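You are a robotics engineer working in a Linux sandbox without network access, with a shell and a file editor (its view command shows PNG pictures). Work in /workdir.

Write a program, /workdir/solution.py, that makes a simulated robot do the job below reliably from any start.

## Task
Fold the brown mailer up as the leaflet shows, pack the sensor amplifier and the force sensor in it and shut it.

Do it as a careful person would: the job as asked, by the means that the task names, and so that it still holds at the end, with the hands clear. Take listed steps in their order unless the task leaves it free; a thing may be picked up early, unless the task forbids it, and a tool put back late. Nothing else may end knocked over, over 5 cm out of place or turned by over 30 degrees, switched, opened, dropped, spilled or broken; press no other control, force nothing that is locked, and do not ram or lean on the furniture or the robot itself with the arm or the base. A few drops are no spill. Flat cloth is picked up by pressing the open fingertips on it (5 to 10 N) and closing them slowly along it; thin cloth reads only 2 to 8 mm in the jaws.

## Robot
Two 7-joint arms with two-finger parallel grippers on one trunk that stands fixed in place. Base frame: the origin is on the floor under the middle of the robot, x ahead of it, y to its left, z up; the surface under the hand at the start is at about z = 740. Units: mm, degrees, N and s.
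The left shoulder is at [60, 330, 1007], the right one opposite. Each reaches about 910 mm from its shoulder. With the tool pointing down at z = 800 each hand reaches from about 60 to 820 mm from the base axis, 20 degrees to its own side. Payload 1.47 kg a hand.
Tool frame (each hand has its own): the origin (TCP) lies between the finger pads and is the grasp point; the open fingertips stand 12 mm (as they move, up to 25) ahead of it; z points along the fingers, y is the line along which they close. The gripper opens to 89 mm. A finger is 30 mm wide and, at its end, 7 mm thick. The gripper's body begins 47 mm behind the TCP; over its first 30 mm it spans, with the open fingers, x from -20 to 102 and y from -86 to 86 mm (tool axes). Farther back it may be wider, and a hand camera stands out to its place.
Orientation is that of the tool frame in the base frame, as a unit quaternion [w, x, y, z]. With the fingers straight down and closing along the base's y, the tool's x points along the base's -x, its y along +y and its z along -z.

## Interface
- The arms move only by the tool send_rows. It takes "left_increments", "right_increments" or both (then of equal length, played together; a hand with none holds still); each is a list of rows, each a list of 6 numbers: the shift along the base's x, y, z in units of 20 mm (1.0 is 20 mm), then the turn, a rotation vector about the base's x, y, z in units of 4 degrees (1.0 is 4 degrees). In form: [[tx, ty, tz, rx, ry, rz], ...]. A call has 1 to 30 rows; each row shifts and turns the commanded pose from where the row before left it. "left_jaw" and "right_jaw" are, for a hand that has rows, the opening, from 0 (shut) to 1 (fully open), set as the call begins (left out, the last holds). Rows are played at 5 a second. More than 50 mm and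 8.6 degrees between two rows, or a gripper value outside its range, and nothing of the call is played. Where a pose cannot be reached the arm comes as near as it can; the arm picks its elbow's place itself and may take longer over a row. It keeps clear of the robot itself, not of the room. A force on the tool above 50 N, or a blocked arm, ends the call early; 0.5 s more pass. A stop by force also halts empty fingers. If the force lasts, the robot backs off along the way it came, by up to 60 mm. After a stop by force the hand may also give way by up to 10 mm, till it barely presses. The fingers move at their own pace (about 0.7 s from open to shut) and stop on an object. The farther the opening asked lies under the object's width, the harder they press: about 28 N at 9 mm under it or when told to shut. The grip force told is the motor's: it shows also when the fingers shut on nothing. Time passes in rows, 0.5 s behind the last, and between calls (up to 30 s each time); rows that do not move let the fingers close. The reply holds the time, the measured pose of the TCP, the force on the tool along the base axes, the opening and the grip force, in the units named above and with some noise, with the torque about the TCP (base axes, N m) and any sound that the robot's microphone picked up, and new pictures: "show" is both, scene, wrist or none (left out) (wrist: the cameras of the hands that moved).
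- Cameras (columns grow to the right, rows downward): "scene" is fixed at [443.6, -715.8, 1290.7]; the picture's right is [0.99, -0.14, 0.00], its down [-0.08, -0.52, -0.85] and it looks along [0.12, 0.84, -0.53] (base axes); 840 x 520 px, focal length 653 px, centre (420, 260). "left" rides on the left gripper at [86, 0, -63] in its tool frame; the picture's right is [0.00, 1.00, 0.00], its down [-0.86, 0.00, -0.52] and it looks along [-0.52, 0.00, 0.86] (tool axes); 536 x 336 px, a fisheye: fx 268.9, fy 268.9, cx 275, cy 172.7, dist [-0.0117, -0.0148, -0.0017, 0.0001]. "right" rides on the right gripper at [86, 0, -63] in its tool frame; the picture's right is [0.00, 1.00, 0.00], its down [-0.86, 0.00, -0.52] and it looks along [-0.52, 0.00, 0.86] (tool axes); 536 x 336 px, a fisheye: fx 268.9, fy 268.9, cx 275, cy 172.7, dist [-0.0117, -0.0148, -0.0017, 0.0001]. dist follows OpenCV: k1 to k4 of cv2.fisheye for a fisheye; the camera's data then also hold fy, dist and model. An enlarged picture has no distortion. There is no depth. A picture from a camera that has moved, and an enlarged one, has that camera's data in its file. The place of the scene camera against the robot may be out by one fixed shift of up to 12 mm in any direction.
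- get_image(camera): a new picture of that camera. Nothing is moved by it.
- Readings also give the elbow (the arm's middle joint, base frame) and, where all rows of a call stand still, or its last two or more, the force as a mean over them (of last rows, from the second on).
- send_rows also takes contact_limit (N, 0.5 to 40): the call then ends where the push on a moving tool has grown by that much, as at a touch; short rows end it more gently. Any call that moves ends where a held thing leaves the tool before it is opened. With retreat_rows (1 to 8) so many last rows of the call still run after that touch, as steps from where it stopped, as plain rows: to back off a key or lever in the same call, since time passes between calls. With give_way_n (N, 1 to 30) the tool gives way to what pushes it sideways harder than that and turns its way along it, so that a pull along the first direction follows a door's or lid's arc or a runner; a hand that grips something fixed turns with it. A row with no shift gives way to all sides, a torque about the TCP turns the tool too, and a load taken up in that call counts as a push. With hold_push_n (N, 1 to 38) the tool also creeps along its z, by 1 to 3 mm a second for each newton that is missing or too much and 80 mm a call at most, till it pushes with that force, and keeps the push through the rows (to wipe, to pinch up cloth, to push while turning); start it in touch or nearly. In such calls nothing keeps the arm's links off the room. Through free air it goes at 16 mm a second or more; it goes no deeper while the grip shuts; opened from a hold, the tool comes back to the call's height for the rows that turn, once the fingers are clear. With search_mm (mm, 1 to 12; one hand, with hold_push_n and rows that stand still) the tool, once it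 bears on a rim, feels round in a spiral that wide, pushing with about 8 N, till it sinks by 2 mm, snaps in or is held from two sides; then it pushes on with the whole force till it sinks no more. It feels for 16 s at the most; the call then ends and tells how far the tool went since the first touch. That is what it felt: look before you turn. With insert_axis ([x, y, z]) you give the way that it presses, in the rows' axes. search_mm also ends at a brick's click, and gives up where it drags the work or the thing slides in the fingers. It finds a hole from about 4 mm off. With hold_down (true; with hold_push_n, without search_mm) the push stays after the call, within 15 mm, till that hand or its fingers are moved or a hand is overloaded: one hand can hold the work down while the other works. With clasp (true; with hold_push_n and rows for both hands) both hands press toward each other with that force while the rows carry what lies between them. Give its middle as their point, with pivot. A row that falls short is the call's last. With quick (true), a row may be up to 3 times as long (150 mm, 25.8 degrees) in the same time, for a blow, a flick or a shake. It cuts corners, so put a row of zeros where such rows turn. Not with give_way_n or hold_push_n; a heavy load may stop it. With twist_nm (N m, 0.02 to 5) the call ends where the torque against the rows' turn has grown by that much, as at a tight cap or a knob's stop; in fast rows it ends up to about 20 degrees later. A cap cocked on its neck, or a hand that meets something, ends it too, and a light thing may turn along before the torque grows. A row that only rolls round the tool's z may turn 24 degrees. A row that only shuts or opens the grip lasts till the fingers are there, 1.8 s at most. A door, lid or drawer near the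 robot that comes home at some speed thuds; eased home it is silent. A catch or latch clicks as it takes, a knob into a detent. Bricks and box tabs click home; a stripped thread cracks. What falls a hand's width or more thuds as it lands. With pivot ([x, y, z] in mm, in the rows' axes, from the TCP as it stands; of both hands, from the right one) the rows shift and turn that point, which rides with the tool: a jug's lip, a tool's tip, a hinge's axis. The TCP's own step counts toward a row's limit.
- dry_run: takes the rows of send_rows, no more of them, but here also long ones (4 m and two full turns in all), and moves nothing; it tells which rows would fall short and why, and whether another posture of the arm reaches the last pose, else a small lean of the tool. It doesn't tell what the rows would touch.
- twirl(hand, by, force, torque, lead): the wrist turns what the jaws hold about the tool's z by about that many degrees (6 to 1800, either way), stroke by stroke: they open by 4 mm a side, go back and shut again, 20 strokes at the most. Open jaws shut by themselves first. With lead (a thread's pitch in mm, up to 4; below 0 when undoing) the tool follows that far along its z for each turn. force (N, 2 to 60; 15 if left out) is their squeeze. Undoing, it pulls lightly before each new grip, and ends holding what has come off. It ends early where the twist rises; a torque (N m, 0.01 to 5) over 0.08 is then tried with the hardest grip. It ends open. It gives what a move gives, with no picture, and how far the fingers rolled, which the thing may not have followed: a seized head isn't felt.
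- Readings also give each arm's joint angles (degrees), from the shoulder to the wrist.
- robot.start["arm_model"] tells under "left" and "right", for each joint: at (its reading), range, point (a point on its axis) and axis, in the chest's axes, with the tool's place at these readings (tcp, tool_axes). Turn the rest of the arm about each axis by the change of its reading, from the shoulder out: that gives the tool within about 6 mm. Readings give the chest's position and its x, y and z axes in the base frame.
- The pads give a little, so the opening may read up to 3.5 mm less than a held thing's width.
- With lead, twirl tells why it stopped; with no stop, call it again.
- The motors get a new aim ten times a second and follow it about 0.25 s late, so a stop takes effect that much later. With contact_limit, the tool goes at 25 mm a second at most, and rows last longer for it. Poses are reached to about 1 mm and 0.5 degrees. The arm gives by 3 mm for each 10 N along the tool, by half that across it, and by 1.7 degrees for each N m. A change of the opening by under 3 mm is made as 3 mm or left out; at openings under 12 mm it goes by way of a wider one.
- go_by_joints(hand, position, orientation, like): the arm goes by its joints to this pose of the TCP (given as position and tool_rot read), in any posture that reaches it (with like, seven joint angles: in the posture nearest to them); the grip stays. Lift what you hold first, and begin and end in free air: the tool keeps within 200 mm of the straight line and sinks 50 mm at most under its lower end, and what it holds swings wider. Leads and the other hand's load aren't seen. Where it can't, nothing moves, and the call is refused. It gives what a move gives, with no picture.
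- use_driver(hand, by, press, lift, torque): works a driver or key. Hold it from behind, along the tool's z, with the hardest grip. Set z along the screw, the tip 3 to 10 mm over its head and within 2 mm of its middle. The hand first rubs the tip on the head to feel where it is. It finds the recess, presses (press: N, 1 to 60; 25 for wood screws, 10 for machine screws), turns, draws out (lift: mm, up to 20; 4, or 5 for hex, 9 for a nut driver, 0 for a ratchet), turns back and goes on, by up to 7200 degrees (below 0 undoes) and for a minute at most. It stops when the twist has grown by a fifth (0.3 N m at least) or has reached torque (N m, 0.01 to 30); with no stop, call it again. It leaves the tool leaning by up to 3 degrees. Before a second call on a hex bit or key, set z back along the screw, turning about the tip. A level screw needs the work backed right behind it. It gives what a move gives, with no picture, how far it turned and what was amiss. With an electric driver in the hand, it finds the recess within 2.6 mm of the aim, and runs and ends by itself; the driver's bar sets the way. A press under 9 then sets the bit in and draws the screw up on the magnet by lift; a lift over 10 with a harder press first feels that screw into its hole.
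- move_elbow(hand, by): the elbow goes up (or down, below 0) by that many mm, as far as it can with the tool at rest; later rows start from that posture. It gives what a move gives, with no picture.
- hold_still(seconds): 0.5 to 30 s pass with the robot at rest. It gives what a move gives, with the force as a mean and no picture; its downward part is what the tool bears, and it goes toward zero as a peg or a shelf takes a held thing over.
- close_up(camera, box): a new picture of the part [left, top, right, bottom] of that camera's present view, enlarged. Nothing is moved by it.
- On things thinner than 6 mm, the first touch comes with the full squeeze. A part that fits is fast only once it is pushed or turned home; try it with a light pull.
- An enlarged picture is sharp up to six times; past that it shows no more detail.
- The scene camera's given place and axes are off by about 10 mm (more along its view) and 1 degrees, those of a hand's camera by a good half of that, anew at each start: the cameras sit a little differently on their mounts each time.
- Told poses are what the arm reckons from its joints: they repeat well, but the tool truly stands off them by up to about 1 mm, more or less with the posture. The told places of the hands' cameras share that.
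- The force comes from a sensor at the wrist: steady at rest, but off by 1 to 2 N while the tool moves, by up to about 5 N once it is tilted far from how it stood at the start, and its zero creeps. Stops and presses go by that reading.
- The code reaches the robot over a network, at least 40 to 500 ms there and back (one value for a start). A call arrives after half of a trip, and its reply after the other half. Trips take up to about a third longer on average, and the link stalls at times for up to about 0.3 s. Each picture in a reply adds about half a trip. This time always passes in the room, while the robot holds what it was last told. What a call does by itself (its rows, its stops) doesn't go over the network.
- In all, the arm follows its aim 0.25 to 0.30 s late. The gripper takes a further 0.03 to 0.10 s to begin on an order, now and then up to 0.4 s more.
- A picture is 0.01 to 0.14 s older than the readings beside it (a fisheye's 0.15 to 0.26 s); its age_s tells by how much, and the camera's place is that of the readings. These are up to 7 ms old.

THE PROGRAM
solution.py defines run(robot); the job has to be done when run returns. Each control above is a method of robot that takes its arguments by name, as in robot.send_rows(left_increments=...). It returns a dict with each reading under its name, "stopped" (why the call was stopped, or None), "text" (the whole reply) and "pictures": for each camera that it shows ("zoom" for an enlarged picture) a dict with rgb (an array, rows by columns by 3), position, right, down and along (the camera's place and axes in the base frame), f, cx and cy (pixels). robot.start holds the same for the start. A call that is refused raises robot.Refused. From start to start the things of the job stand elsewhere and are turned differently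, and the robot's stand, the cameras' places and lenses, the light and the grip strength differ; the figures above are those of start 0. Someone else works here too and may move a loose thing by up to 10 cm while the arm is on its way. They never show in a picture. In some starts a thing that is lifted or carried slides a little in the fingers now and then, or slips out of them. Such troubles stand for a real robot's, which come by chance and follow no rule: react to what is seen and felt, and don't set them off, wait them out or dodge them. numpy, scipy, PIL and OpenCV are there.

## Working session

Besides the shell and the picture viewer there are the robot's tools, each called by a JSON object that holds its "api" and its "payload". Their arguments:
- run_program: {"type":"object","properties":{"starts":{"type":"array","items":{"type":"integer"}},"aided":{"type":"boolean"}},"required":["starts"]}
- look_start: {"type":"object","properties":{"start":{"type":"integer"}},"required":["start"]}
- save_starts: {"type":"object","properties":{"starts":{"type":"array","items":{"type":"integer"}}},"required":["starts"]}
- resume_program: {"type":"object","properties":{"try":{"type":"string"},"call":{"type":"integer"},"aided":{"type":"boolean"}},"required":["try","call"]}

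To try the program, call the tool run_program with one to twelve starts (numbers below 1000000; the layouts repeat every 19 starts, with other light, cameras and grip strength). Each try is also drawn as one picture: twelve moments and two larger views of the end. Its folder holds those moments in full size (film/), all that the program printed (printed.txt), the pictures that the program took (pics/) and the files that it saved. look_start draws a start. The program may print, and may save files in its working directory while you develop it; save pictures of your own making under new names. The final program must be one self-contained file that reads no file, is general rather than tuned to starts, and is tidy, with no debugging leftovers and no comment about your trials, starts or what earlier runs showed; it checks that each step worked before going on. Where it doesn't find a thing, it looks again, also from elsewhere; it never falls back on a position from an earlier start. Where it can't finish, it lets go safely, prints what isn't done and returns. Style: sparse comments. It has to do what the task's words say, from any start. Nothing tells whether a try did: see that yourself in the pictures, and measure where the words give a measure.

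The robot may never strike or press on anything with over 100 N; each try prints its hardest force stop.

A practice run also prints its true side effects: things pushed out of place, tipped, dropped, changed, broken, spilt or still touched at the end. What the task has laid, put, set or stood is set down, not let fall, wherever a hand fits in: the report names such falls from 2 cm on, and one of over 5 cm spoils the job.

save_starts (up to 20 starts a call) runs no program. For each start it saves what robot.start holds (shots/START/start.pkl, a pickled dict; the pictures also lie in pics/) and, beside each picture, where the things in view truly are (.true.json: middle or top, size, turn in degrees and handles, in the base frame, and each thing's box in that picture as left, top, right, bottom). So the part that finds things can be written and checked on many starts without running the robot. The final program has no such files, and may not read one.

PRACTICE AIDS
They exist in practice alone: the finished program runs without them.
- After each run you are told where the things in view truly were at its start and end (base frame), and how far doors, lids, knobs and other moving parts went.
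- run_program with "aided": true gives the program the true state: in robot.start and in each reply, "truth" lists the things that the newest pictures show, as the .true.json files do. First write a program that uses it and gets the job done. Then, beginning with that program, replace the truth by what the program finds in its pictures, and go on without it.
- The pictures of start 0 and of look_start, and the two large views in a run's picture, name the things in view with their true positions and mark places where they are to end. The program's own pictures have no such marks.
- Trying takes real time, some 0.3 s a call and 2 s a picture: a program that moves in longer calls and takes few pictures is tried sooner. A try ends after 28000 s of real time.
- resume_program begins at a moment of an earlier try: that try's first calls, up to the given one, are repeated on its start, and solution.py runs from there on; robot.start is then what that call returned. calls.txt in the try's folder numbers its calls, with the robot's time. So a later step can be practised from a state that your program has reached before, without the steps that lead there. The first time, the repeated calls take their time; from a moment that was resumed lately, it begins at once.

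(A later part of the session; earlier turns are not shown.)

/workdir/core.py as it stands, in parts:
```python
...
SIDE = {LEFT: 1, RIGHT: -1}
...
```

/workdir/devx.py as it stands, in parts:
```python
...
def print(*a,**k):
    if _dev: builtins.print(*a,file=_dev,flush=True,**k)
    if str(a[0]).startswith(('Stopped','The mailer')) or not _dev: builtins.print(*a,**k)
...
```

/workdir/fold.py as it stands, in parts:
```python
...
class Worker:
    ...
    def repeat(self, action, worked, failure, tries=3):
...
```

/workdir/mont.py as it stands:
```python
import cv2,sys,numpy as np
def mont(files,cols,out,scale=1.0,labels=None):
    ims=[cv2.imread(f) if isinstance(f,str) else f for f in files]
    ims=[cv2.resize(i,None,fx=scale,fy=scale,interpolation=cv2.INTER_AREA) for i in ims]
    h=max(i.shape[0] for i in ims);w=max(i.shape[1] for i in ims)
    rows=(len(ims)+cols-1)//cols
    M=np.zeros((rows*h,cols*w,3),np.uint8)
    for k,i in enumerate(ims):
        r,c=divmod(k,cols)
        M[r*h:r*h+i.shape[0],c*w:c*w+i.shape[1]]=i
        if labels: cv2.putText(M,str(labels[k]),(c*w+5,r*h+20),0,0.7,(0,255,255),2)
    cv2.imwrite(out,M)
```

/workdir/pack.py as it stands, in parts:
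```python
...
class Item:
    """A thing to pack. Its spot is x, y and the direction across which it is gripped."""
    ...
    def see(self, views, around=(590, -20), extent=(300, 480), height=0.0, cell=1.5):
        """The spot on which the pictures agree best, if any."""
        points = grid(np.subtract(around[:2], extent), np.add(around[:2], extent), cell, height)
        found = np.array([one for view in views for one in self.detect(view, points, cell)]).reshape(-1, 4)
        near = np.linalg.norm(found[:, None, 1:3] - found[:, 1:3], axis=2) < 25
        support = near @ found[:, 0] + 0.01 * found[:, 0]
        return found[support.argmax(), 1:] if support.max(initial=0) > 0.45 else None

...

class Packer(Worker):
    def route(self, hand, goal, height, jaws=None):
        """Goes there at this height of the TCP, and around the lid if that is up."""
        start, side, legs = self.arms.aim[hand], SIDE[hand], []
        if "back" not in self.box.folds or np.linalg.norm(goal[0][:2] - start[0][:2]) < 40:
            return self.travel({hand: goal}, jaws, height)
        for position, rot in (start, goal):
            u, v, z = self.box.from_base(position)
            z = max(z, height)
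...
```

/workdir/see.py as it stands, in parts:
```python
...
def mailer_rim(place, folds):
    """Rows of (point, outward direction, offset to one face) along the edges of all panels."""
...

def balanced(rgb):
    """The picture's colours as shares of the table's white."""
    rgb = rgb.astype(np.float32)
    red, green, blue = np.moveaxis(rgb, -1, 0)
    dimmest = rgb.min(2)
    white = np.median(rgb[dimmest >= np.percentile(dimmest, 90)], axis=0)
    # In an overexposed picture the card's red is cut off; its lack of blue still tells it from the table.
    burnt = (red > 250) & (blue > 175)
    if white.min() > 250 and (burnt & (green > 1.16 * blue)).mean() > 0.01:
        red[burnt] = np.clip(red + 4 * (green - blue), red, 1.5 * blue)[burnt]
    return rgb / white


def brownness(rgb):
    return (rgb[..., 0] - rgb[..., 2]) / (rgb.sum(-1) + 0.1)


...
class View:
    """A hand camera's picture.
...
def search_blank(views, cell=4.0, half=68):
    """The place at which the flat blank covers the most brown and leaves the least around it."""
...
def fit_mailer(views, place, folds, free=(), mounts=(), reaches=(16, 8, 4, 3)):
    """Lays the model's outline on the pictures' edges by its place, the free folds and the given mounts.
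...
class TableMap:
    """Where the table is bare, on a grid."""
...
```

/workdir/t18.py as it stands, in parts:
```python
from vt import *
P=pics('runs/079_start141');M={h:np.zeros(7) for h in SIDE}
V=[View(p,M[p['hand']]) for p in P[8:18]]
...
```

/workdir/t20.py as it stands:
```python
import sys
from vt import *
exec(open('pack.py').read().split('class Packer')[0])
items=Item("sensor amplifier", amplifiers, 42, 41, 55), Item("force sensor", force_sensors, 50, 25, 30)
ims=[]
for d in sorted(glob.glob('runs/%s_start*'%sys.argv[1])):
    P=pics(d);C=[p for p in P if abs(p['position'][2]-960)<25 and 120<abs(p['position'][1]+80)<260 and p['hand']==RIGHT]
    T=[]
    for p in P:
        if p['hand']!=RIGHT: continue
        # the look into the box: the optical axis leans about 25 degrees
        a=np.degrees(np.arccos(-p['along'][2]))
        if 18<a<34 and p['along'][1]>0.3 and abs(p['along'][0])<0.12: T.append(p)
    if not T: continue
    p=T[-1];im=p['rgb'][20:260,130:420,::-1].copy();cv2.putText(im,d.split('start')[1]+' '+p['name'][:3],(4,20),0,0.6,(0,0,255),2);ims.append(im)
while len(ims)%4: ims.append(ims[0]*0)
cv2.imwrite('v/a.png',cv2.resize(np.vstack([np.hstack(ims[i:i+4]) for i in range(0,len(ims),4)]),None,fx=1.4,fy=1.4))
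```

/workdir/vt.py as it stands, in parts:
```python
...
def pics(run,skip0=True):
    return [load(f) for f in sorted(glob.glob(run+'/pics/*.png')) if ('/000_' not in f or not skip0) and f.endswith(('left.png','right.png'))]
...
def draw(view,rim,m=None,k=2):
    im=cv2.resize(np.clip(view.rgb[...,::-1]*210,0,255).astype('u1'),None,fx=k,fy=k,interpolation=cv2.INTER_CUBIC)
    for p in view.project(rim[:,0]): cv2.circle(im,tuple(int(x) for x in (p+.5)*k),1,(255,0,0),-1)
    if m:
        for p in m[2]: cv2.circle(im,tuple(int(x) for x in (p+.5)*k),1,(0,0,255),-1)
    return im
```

View /workdir/v/a.png

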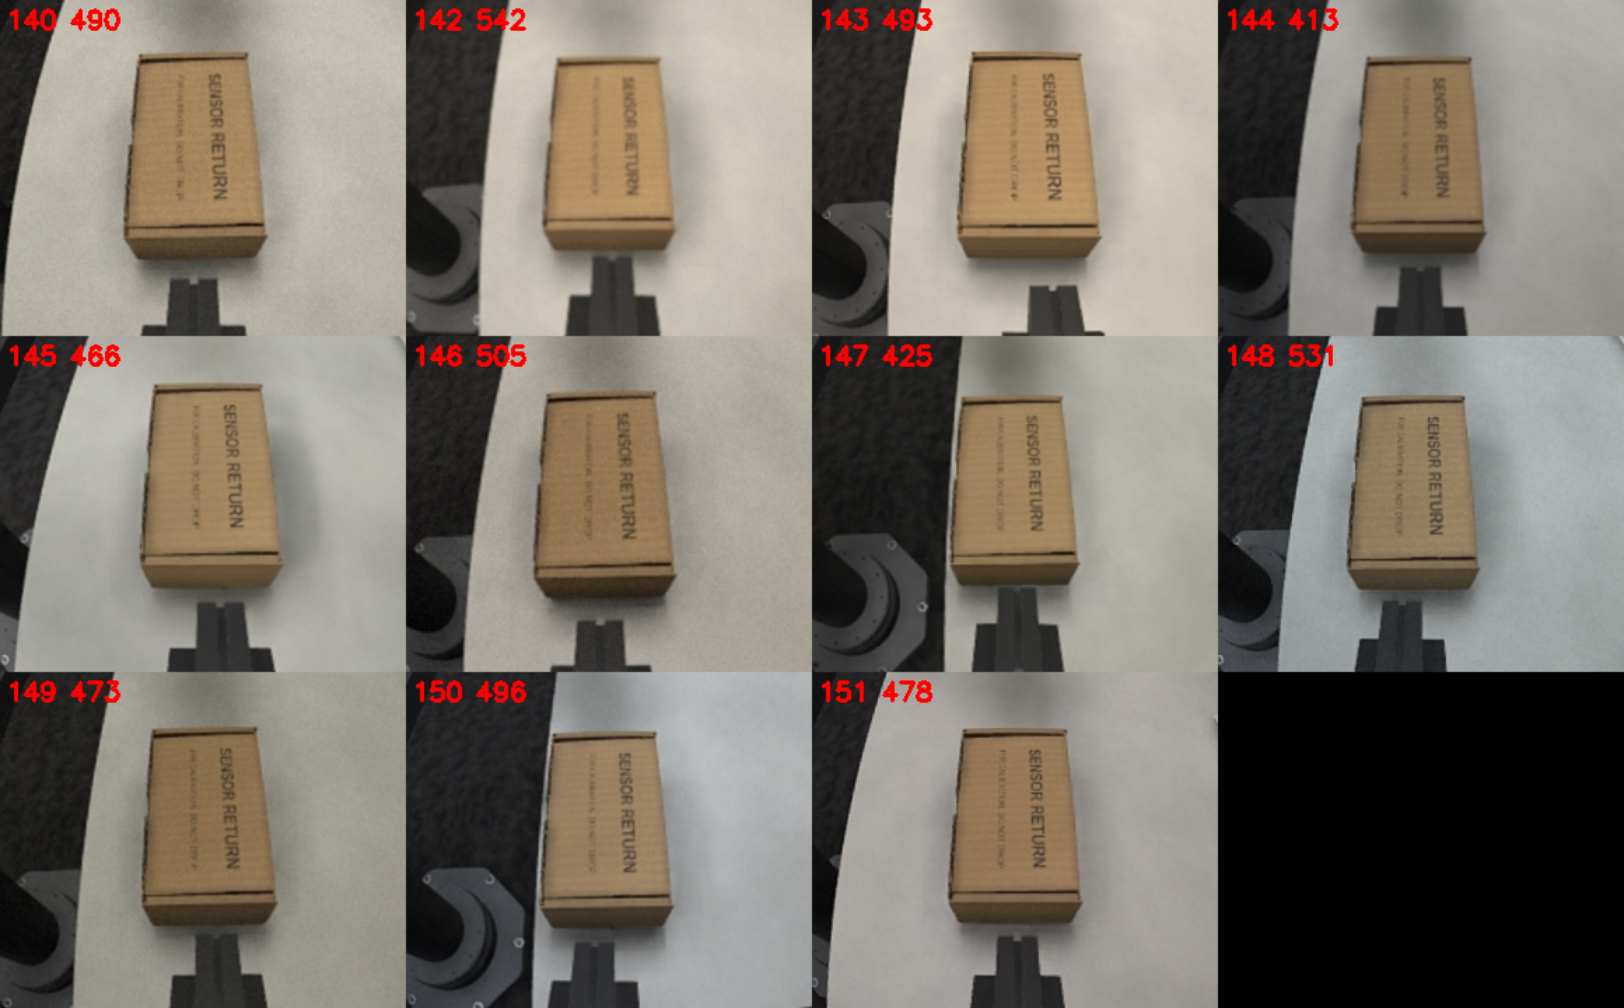

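```bash
cd /workdir && python3 - <<'E'
s=open('t20.py').read()
s=s.replace("if 18<a<34 and p['along'][1]>0.3 and abs(p['along'][0])<0.12: T.append(p)","if a<8 and abs(p['right'][0])>0.9: T.append(p)")
open('t21.py','w').write(s)
E
python3 t21.py 079
```

```text
(no output)
```

View /workdir/v/a.png

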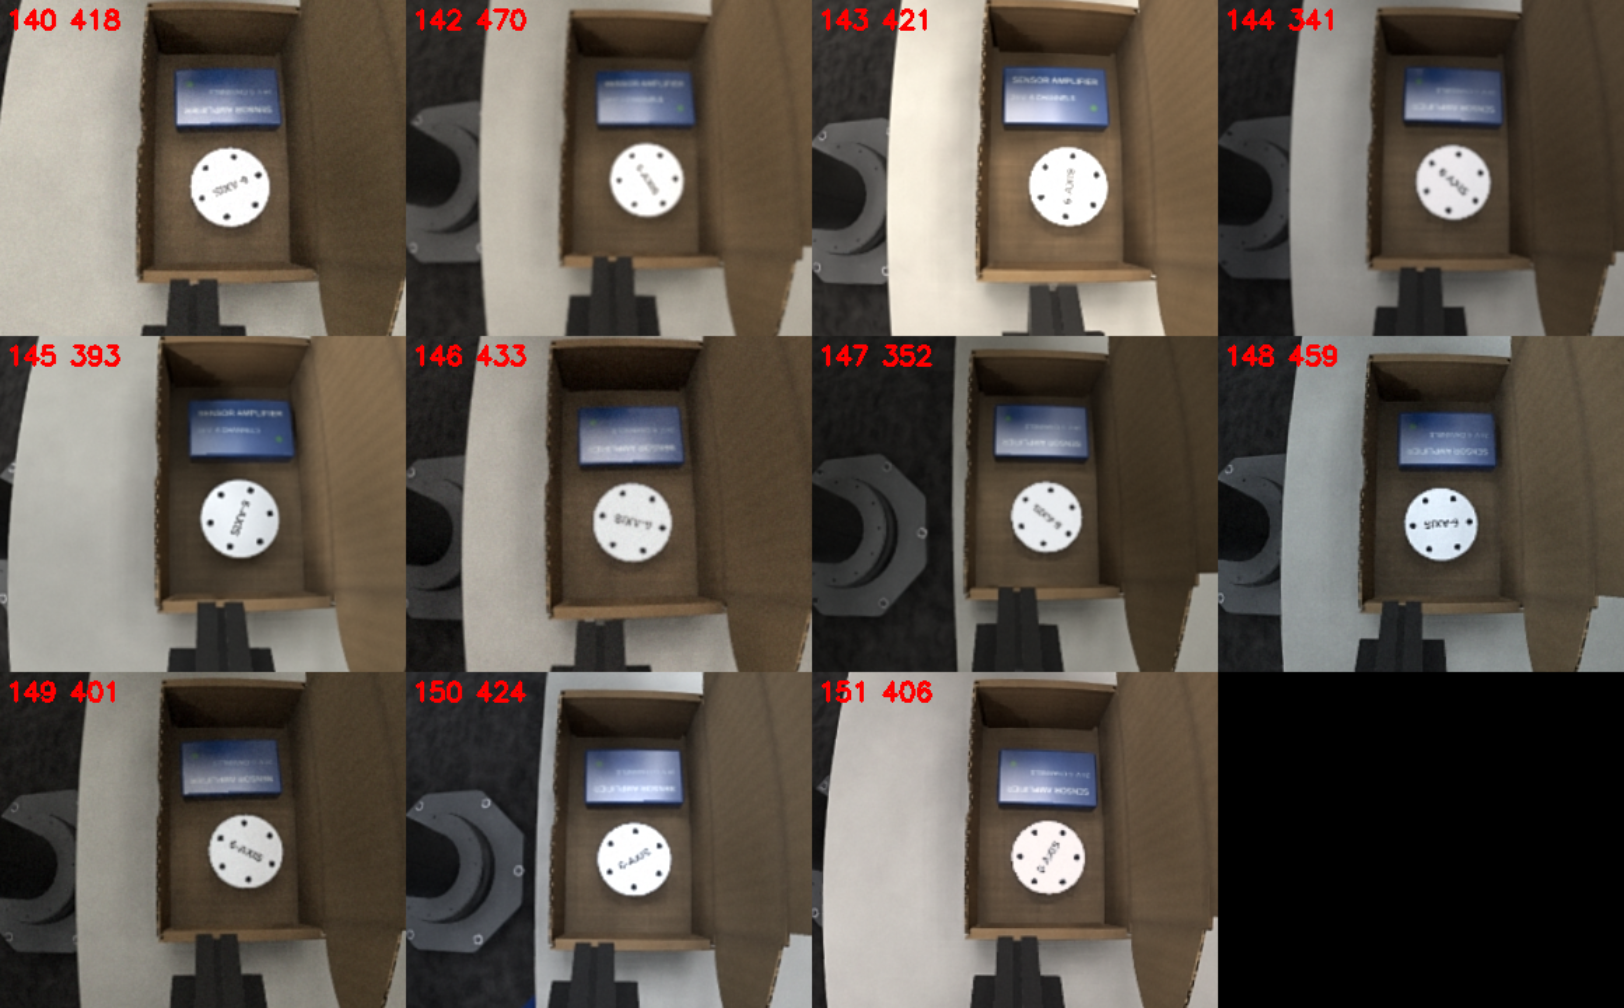

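{"api": "run_program", "payload": {"starts": [141,2019], "aided": true}}

```text
start 141: the program ran to its end; ended at 187 s after 133 calls; force stops 0; side effects: none; picture: runs/081_start141/film.png
truly, at the start (base frame, mm): brown mailer middle [438.0, -110.0, 741.0], turned -69.0 degrees; sensor amplifier middle [503.0, 167.0, 748.0], turned -162.0 degrees; brown mailer inside top [441.0, -108.0, 742.0], turned -69.0 degrees; force sensor middle [617.0, -254.0, 749.0], turned -75.0 degrees; brown mailer left inner wall middle [376.0, 51.0, 741.0], turned to -0.0 degrees (shut 90.0, open 0.0); brown mailer left wall top middle [387.0, 22.0, 741.0], turned to -0.0 degrees (shut 90.0, open 0.0); brown mailer right front ear middle [404.0, -228.0, 741.0], turned to -0.0 degrees (shut 90.0, open 0.0); brown mailer left outer wall middle [398.0, -7.0, 741.0], turned to -0.0 degrees (shut 90.0, open 0.0); brown mailer right outer wall middle [477.0, -213.0, 741.0], turned to -0.0 degrees (shut 90.0, open 0.0); brown mailer right wall top middle [488.0, -242.0, 741.0], turned to -0.0 degrees (shut 90.0, open 0.0); brown mailer right inner wall middle [499.0, -270.0, 741.0], turned to -0.0 degrees (shut 90.0, open 0.0); brown mailer left back ear middle [471.0, 8.0, 741.0], turned to 0.0 degrees (shut 90.0, open 0.0); brown mailer left front ear middle [334.0, -44.0, 741.0], turned to -0.0 degrees (shut 90.0, open 0.0); brown mailer front wall middle [368.0, -136.0, 741.0], turned to 0.0 degrees (shut 90.0, open 0.0); brown mailer right back ear middle [541.0, -175.0, 741.0], turned to 0.0 degrees (shut 90.0, open 0.0); brown mailer left lid wing middle [544.0, 31.0, 741.0], turned to 0.0 degrees (shut 90.0, open 0.0)
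truly, at the end (base frame, mm): brown mailer middle [438.0, -110.0, 741.0], turned -69.0 degrees; sensor amplifier middle [416.0, 425.0, 748.0], turned 180.0 degrees; brown mailer inside top [441.0, -108.0, 742.0], turned -69.0 degrees; force sensor middle [617.0, -254.0, 749.0], turned -75.0 degrees; brown mailer right inner wall middle [499.0, -270.0, 741.0], turned to -0.0 degrees (shut 90.0, open 0.0); brown mailer right wall top middle [488.0, -242.0, 741.0], turned to -0.0 degrees (shut 90.0, open 0.0); brown mailer right outer wall middle [477.0, -213.0, 741.0], turned to -0.0 degrees (shut 90.0, open 0.0); brown mailer right front ear middle [404.0, -228.0, 741.0], turned to -0.0 degrees (shut 90.0, open 0.0); brown mailer left inner wall middle [376.0, 51.0, 741.0], turned to -0.0 degrees (shut 90.0, open 0.0); brown mailer left back ear middle [471.0, 8.0, 741.0], turned to 0.0 degrees (shut 90.0, open 0.0); brown mailer left wall top middle [387.0, 22.0, 741.0], turned to -0.0 degrees (shut 90.0, open 0.0); brown mailer left lid wing middle [544.0, 31.0, 741.0], turned to 0.0 degrees (shut 90.0, open 0.0); brown mailer left outer wall middle [398.0, -7.0, 741.0], turned to -0.0 degrees (shut 90.0, open 0.0); brown mailer right back ear middle [541.0, -175.0, 741.0], turned to 0.0 degrees (shut 90.0, open 0.0); brown mailer front wall middle [368.0, -136.0, 741.0], turned to 0.0 degrees (shut 90.0, open 0.0); brown mailer left front ear middle [334.0, -44.0, 741.0], turned to -0.0 degrees (shut 90.0, open 0.0)
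truly, parts that move: brown mailer left inner wall turns from 90 (shut) to 0 (open) degrees: -0 at the start, -0 to -0 on the way, -0 at the end; brown mailer left wall top turns from 90 (shut) to 0 (open) degrees: -0 at the start, -0 to -0 on the way, -0 at the end; brown mailer right front ear turns from 90 (shut) to 0 (open) degrees: -0 at the start, -0 to -0 on the way, -0 at the end; brown mailer left outer wall turns from 90 (shut) to 0 (open) degrees: -0 at the start, -0 to -0 on the way, -0 at the end; brown mailer right outer wall turns from 90 (shut) to 0 (open) degrees: -0 at the start, -0 to -0 on the way, -0 at the end; brown mailer right wall top turns from 90 (shut) to 0 (open) degrees: -0 at the start, -0 to -0 on the way, -0 at the end; brown mailer right inner wall turns from 90 (shut) to 0 (open) degrees: -0 at the start, -0 to -0 on the way, -0 at the end; brown mailer left back ear turns from 90 (shut) to 0 (open) degrees: 0 at the start, 0 to 0 on the way, 0 at the end
Stopped because the blank and the two items were not all found. Not done: laying the blank out; raising the front and back wall; folding the ears in; rolling the side walls over; packing the amplifier and the force sensor; folding the lid's wings and tuck; shutting the lid; taking the hands clear.

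start 2019: the program ran to its end; ended at 712 s after 399 calls; force stops 0; side effects: none; picture: runs/081_start2019/film.png
truly, at the start (base frame, mm): brown mailer middle [491.0, 18.0, 741.0], turned -68.0 degrees; sensor amplifier middle [680.0, 228.0, 748.0], turned 6.0 degrees; brown mailer inside top [495.0, 19.0, 742.0], turned -68.0 degrees; force sensor middle [592.0, -187.0, 749.0], turned 70.0 degrees; brown mailer right front ear middle [461.0, -101.0, 741.0], turned to 0.0 degrees (shut 90.0, open 0.0); brown mailer right outer wall middle [533.0, -84.0, 741.0], turned to 0.0 degrees (shut 90.0, open 0.0); brown mailer right wall top middle [545.0, -113.0, 741.0], turned to -0.0 degrees (shut 90.0, open 0.0); brown mailer right inner wall middle [557.0, -141.0, 741.0], turned to -0.0 degrees (shut 90.0, open 0.0); brown mailer front wall middle [422.0, -11.0, 741.0], turned to -0.0 degrees (shut 90.0, open 0.0); brown mailer right back ear middle [596.0, -45.0, 741.0], turned to 0.0 degrees (shut 90.0, open 0.0); holder base middle [578.0, 600.0, 806.0], turned -90.0 degrees; brown mailer back wall middle [561.0, 46.0, 741.0], turned to -0.0 degrees (shut 90.0, open 0.0); brown mailer left front ear middle [386.0, 80.0, 741.0], turned to -0.0 degrees (shut 90.0, open 0.0); red bridge middle [528.0, 430.0, 745.0], turned -75.0 degrees; brown mailer left outer wall middle [449.0, 119.0, 741.0], turned to -0.0 degrees (shut 90.0, open 0.0); brown mailer right lid wing middle [665.0, -12.0, 741.0], turned to 0.0 degrees (shut 90.0, open 0.0)
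truly, at the end (base frame, mm): brown mailer inside top [469.0, -58.0, 742.0], turned -91.0 degrees; brown mailer right wall top middle [464.0, -137.0, 799.0], turned to 87.7 degrees (shut 90.0, open 0.0); brown mailer right lid wing middle [465.0, -131.0, 775.0], turned to 89.0 degrees (shut 90.0, open 0.0); brown mailer right outer wall middle [464.0, -139.0, 770.0], turned to 89.5 degrees (shut 90.0, open 0.0); brown mailer right inner wall middle [464.0, -134.0, 771.0], turned to 91.5 degrees (shut 90.0, open 0.0); brown mailer lid middle [465.0, -58.0, 797.0], turned to 91.5 degrees (shut 90.0, open 0.0); red bridge middle [528.0, 430.0, 745.0], turned -75.0 degrees; brown mailer front wall middle [419.0, -57.0, 769.0], turned to 89.2 degrees (shut 90.0, open 0.0); brown mailer tuck flap middle [421.0, -57.0, 769.0], turned to 88.1 degrees (shut 90.0, open 0.0); brown mailer back wall middle [511.0, -59.0, 770.0], turned to 91.2 degrees (shut 90.0, open 0.0); brown mailer left wall top middle [467.0, 21.0, 799.0], turned to 94.6 degrees (shut 90.0, open 0.0); end cap middle [623.0, 400.0, 747.0], turned -90.0 degrees; brown mailer left outer wall middle [467.0, 23.0, 770.0], turned to 89.6 degrees (shut 90.0, open 0.0); brown mailer left lid wing middle [467.0, 15.0, 775.0], turned to 89.0 degrees (shut 90.0, open 0.0); end cap middle [623.0, 455.0, 747.0], turned -90.0 degrees; drive cover middle [598.0, -530.0, 749.0], turned -115.0 degrees
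truly, parts that move: brown mailer right front ear turns from 90 (shut) to 0 (open) degrees: 0 at the start, -6.3 to 141.5 on the way, 89.4 at the end; brown mailer right outer wall turns from 90 (shut) to 0 (open) degrees: 0 at the start, -3.2 to 90.3 on the way, 89.5 at the end; brown mailer right wall top turns from 90 (shut) to 0 (open) degrees: -0 at the start, -0 to 89.3 on the way, 87.7 at the end; brown mailer right inner wall turns from 90 (shut) to 0 (open) degrees: -0 at the start, -0 to 108.2 on the way, 91.5 at the end; brown mailer front wall turns from 90 (shut) to 0 (open) degrees: -0 at the start, -34.1 to 143.5 on the way, 89.2 at the end; brown mailer right back ear turns from 90 (shut) to 0 (open) degrees: 0 at the start, 0 to 145 on the way, 89.4 at the end; brown mailer back wall turns from 90 (shut) to 0 (open) degrees: -0 at the start, -0 to 91.3 on the way, 91.2 at the end; brown mailer left front ear turns from 90 (shut) to 0 (open) degrees: -0 at the start, -6.3 to 140.9 on the way, 89.4 at the end
The mailer is folded, packed and shut.
```

```bash
cd /workdir && cat runs/081_start141/dev.txt | cut -c1-200; sed -n '1,/== 1/p' runs/078_start122/dev.txt | cut -c1-200; python3 - <<'E'
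from mont import *
import glob
f=[x for x in sorted(glob.glob('runs/081_start141/pics/*left.png')) if '/000_' not in x]
mont(f[4:16],4,'v/a.png',0.8,[x.split('/')[-1][:-4] for x in f[4:16]])
E
```

```text
== 0 lay_out #0 t0 gap 999 slack 999
    sensor [505.2 167.3  16.7] [ 2.2  0.3 -1.3]
    force  [ 615.5 -254.     0. ] [-1.5  0.   0. ]
#18 [ 438.  -109.2   20.5] err [ 0.3  0.4 -0.4] q0.77 
    park sensor amplifier [505.2 167.3  16.7] [415. 425.   0.]
    sensor [502.3 166.1  16.7] [-0.7 -0.9 -1.3]
    held [-0.6  0.1  1.7] (array([ 0.7, -0.1]), 0)
    held None (array([1., 0.]), 0)
  #34 row 8 (left hand): the force on the tool changed by as much as was asked; the commanded pose now li
   set L [167.4 508.5 10. ] F[-0.9 -0. -0.3] w42.0
    sensor None 
    force  [ 615.5 -254.     0. ] [-1.5  0.   0. ]
#55 [ 437.7 -109.6   20.6] err [-0.1  0.  -0.3] q0.56 
    sensor None 
    force  [ 615.5 -254.     0. ] [-1.5  0.   0. ]
#75 [ 438.1 -109.5   20.5] err [ 0.4  0.1 -0.4] q0.92 
    sensor None 
    force  [ 615.5 -254.     0. ] [-1.5  0.   0. ]
#99 [ 437.5 -110.1   20.6] err [-0.3 -0.5 -0.2] q0.64 
    sensor None 
    force  [ 615.5 -254.     0. ] [-1.5  0.   0. ]
#127 [ 437.9 -109.6   20.6] err [ 0.1  0.1 -0.3] q0.59 
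Stopped because the blank and the two items were not all found. Not done: laying the blank out; raising the front and back wall; folding the ears in; rolling the side walls over; packing the amplifier
== 0 lay_out #0 t0 gap 999 slack 999
    sensor [502.5 165.5  17.1] [-0.5 -1.5 -0.9]
    force  [ 617.  -252.5    0. ] [0.  1.5 0. ]
#18 [ 438.2 -109.8   21. ] err [ 0.4 -0.2  0.1] q1.00 
    park sensor amplifier [502.5 165.5  17.1] [410. 320.   0.]
    sensor [500.7 166.2  17.4] [-2.3 -0.8 -0.6]
    held [-1.7  0.8  1.1] (array([2.3, 0.8]), 0)
    held [0.4 0.  0. ] (array([3., 0.]), 0)
  #34 row 8 (left hand): the force on the tool changed by as much as was asked; the commanded pose now li
   set L [126.8 411.5 8.4] F[0.3 0.3 0.6] w41.9
    sensor [411.5 319.8   0. ] [ 0.5 -0.2  0. ]
    force  [ 617. -254.    0.] [0. 0. 0.]
#55 [ 438.1 -109.8   20.9] err [ 0.3 -0.2  0.1] q1.00 
    sensor [411.5 318.2   0. ] [ 0.5 -1.8  0. ]
    force  [ 617.  -252.5    0. ] [0.  1.5 0. ]
#81 [469.5 -48.7   1.3] err [ 0.5 -0.3  0. ] q1.00 
    park force sensor [ 617.  -252.5    0. ] [ 645. -255.    0.]
    force  [ 618.2 -255.3    0. ] [ 1.2 -1.3  0. ]
    held [-0.4 -0.4 -7.6] (array([-0.2,  1.3]), 0)
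    held [-0.4 -1.2  0. ] (array([-1.,  0.]), 0)
  #97 row 7 (right hand): the force on the tool changed by as much as was asked; the commanded pose now l
   set R [ 172.8 -210.3 8. ] F[ 0.4 -0.3 0.3] w49.6
    sensor [410.8 318.2   0. ] [-0.2 -1.8  0. ]
    force  [ 644. -254.    0.] [-1.  1.  0.]
#118 [469.5 -48.7   1.3] err [ 0.5 -0.4  0.1] q1.01 
== 1 raise_walls #121 t185 gap 91 slack 98
```

View /workdir/v/a.png

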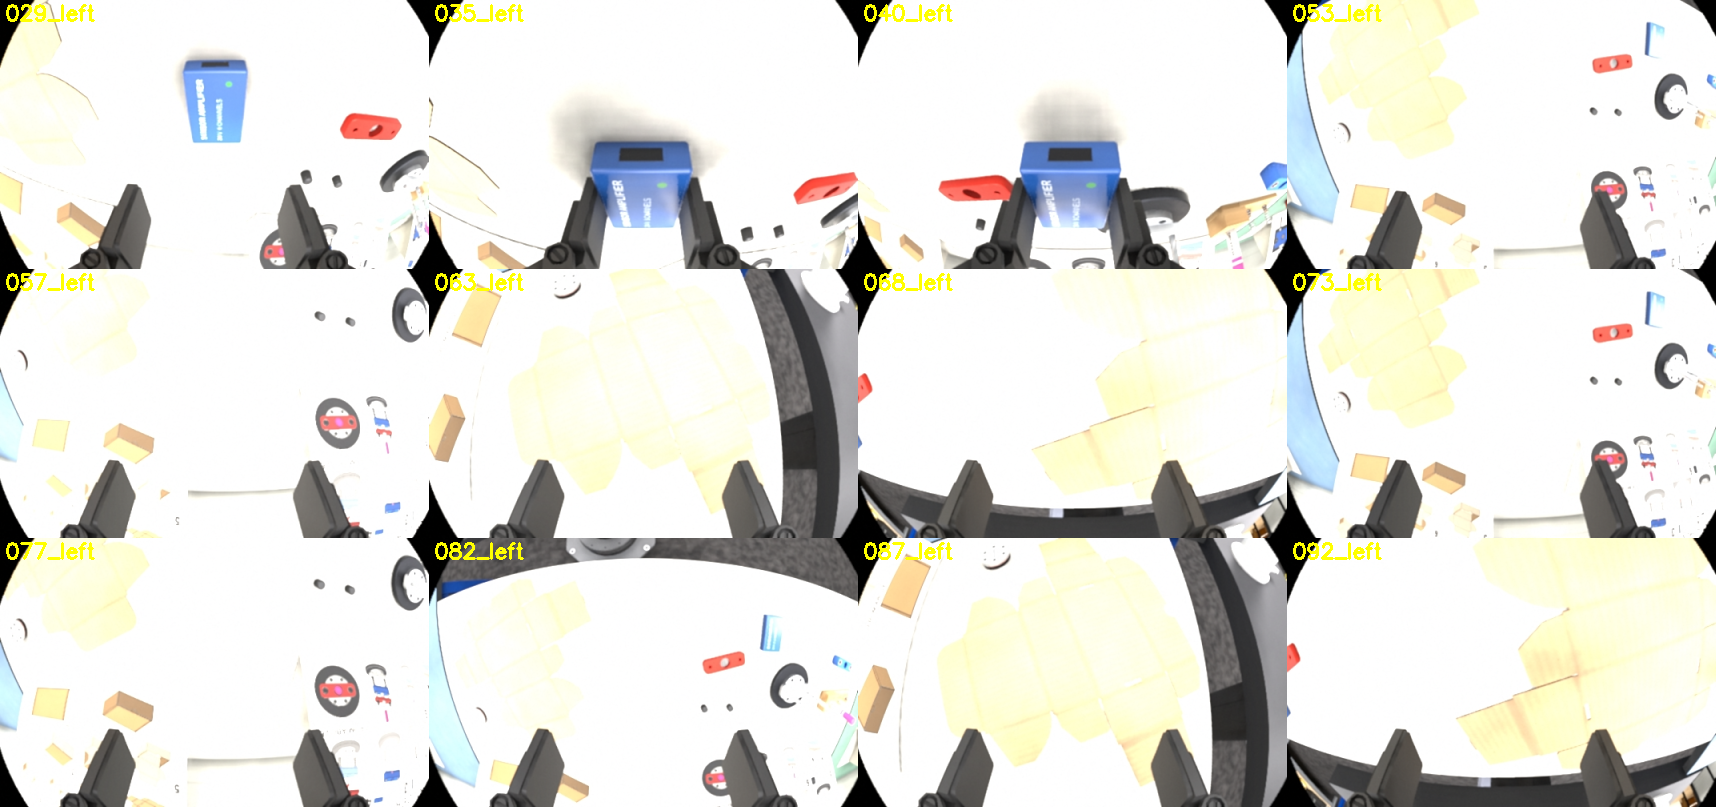

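```bash
cd /workdir && python3 - <<'E'
s=open('see.py').read()
a=s.index("def balanced(rgb):");b=s.index("def brownness(rgb):")
s=s[:a]+'''def balanced(rgb):
    """The picture's colours as shares of the table's white."""
    rgb = rgb.astype(np.float32)
    dimmest = rgb.min(2)
    white = np.median(rgb[dimmest >= np.percentile(dimmest, 90)], axis=0)
    if white.min() > 250:
        # Overexposure cuts a colour's strongest channel off; what the weakest one lacks tells how much is lost.
        red, green, blue = np.moveaxis(rgb.copy(), -1, 0)
        gain = 130 / np.clip(np.percentile(green - blue, 96), 12, 130) - 1
        rgb[..., 0] += (red > 250) * np.minimum(gain * (green - blue), 1.5 * blue - red).clip(0)
        rgb[..., 2] += (blue > 250) * np.minimum(4 * (green - red), 100).clip(0)
    return rgb / white


'''+s[b:]
open('see.py','w').write(s)
E
cat > t22.py <<'E'
from vt import *
import sys
exec(open('pack.py').read().split('class Packer')[0])
items=Item("sensor amplifier", amplifiers, 42, 41, 55), Item("force sensor", force_sensors, 50, 25, 30)
ims=[]
for run,spans in (('runs/079_start141',[(0,8),(8,18),(18,30),(30,44)]),('runs/081_start141',[(0,8),(11,19),(19,29),(29,41),(41,55)])):
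  P=pics(run);M={h:np.zeros(7) for h in SIDE}
  for a,b in spans:
    V=[View(p,M[p['hand']]) for p in P[a:b]]
    place=search_blank(V[:-4]);pl,_,q=fit_mailer(V,place,{},mounts=list(M.values()));T=TableMap(V)
    print(pl,'%.2f'%q,[i.see(V) for i in items],M['left'],T.front_edge,T.right_edge)
    if a==0: ims.append(cv2.resize(T.bare.astype('u1')*255,None,fx=2.6,fy=2.6,interpolation=0)[:336,:536,None].repeat(3,2))
  if '081' in run: ims+=[draw(View(P[i],M['left']),mailer_rim(pl,{})[:0],None,1) for i in (11,13,15,17,19,23)]
V=[View(p,np.zeros(7)) for p in pics('runs/078_start122')[:8]];T=TableMap(V);ims.insert(0,cv2.resize(T.bare.astype('u1')*255,None,fx=2.6,fy=2.6,interpolation=0)[:336,:536,None].repeat(3,2))
ims=[cv2.copyMakeBorder(i,0,336-i.shape[0],0,536-i.shape[1],0) for i in ims]
cv2.imwrite('v/a.png',np.vstack([np.hstack(ims[i:i+3]) for i in (0,3,6)]))
E
python3 t22.py
```

```text
[ 437.64 -110.02   20.61] 0.59 [array([504.13, 166.64,  17.1 ]), array([ 615.5, -254. ,    0. ])] [ 0.09  0.38  0.27  3.81 -2.54  3.82 -0.22] 300.0 -365.0
[ 437.5  -110.32   20.62] 0.78 [array([505.78, 166.68,  18.43]), array([ 615.5, -254. ,    0. ])] [ 0.27  0.54  0.24  3.51 -1.55  6.46 -0.84] 285.0 -365.0
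[ 437.37 -110.6    20.75] 0.51 [array([505.02, 166.68,  18.43]), array([ 615.5, -254. ,    0. ])] [ 0.08  0.31  0.09  4.86 -2.82  4.86 -0.63] 285.0 -370.0
[ 437.65 -110.37   20.71] 0.70 [array([502.99, 165.77,  16.7 ]), array([ 615.5, -254. ,    0. ])] [ 0.14  0.44  0.12  3.9  -2.23  4.5  -0.47] 280.0 -370.0
[ 437.61 -110.05   20.64] 0.58 [array([504.38, 166.64,  16.7 ]), array([ 615.5, -254. ,    0. ])] [ 0.1   0.35  0.23  4.07 -2.55  3.71 -0.18] 300.0 -365.0
[ 437.5  -110.07   20.64] 0.50 [None, array([ 615.5, -254. ,    0. ])] [ 0.1   0.35  0.32  4.17 -2.26  3.83 -0.36] 300.0 -365.0
[ 437.64 -110.31   20.68] 0.67 [array([416., 427., 180.]), array([ 615.5, -254. ,    0. ])] [ 0.22  0.42  0.21  3.97 -1.99  4.05 -0.3 ] 285.0 -365.0
[ 437.33 -110.54   20.68] 0.51 [None, array([ 615.5, -254. ,    0. ])] [ 0.09  0.33  0.12  4.68 -2.72  4.44 -0.51] 290.0 -370.0
[ 437.57 -110.42   20.75] 0.50 [array([416.75, 426.25,   0.  ]), array([ 615.5, -254. ,    0. ])] [-0.01  0.38  0.06  4.1  -3.31  3.49 -0.28] 285.0 -365.0
```

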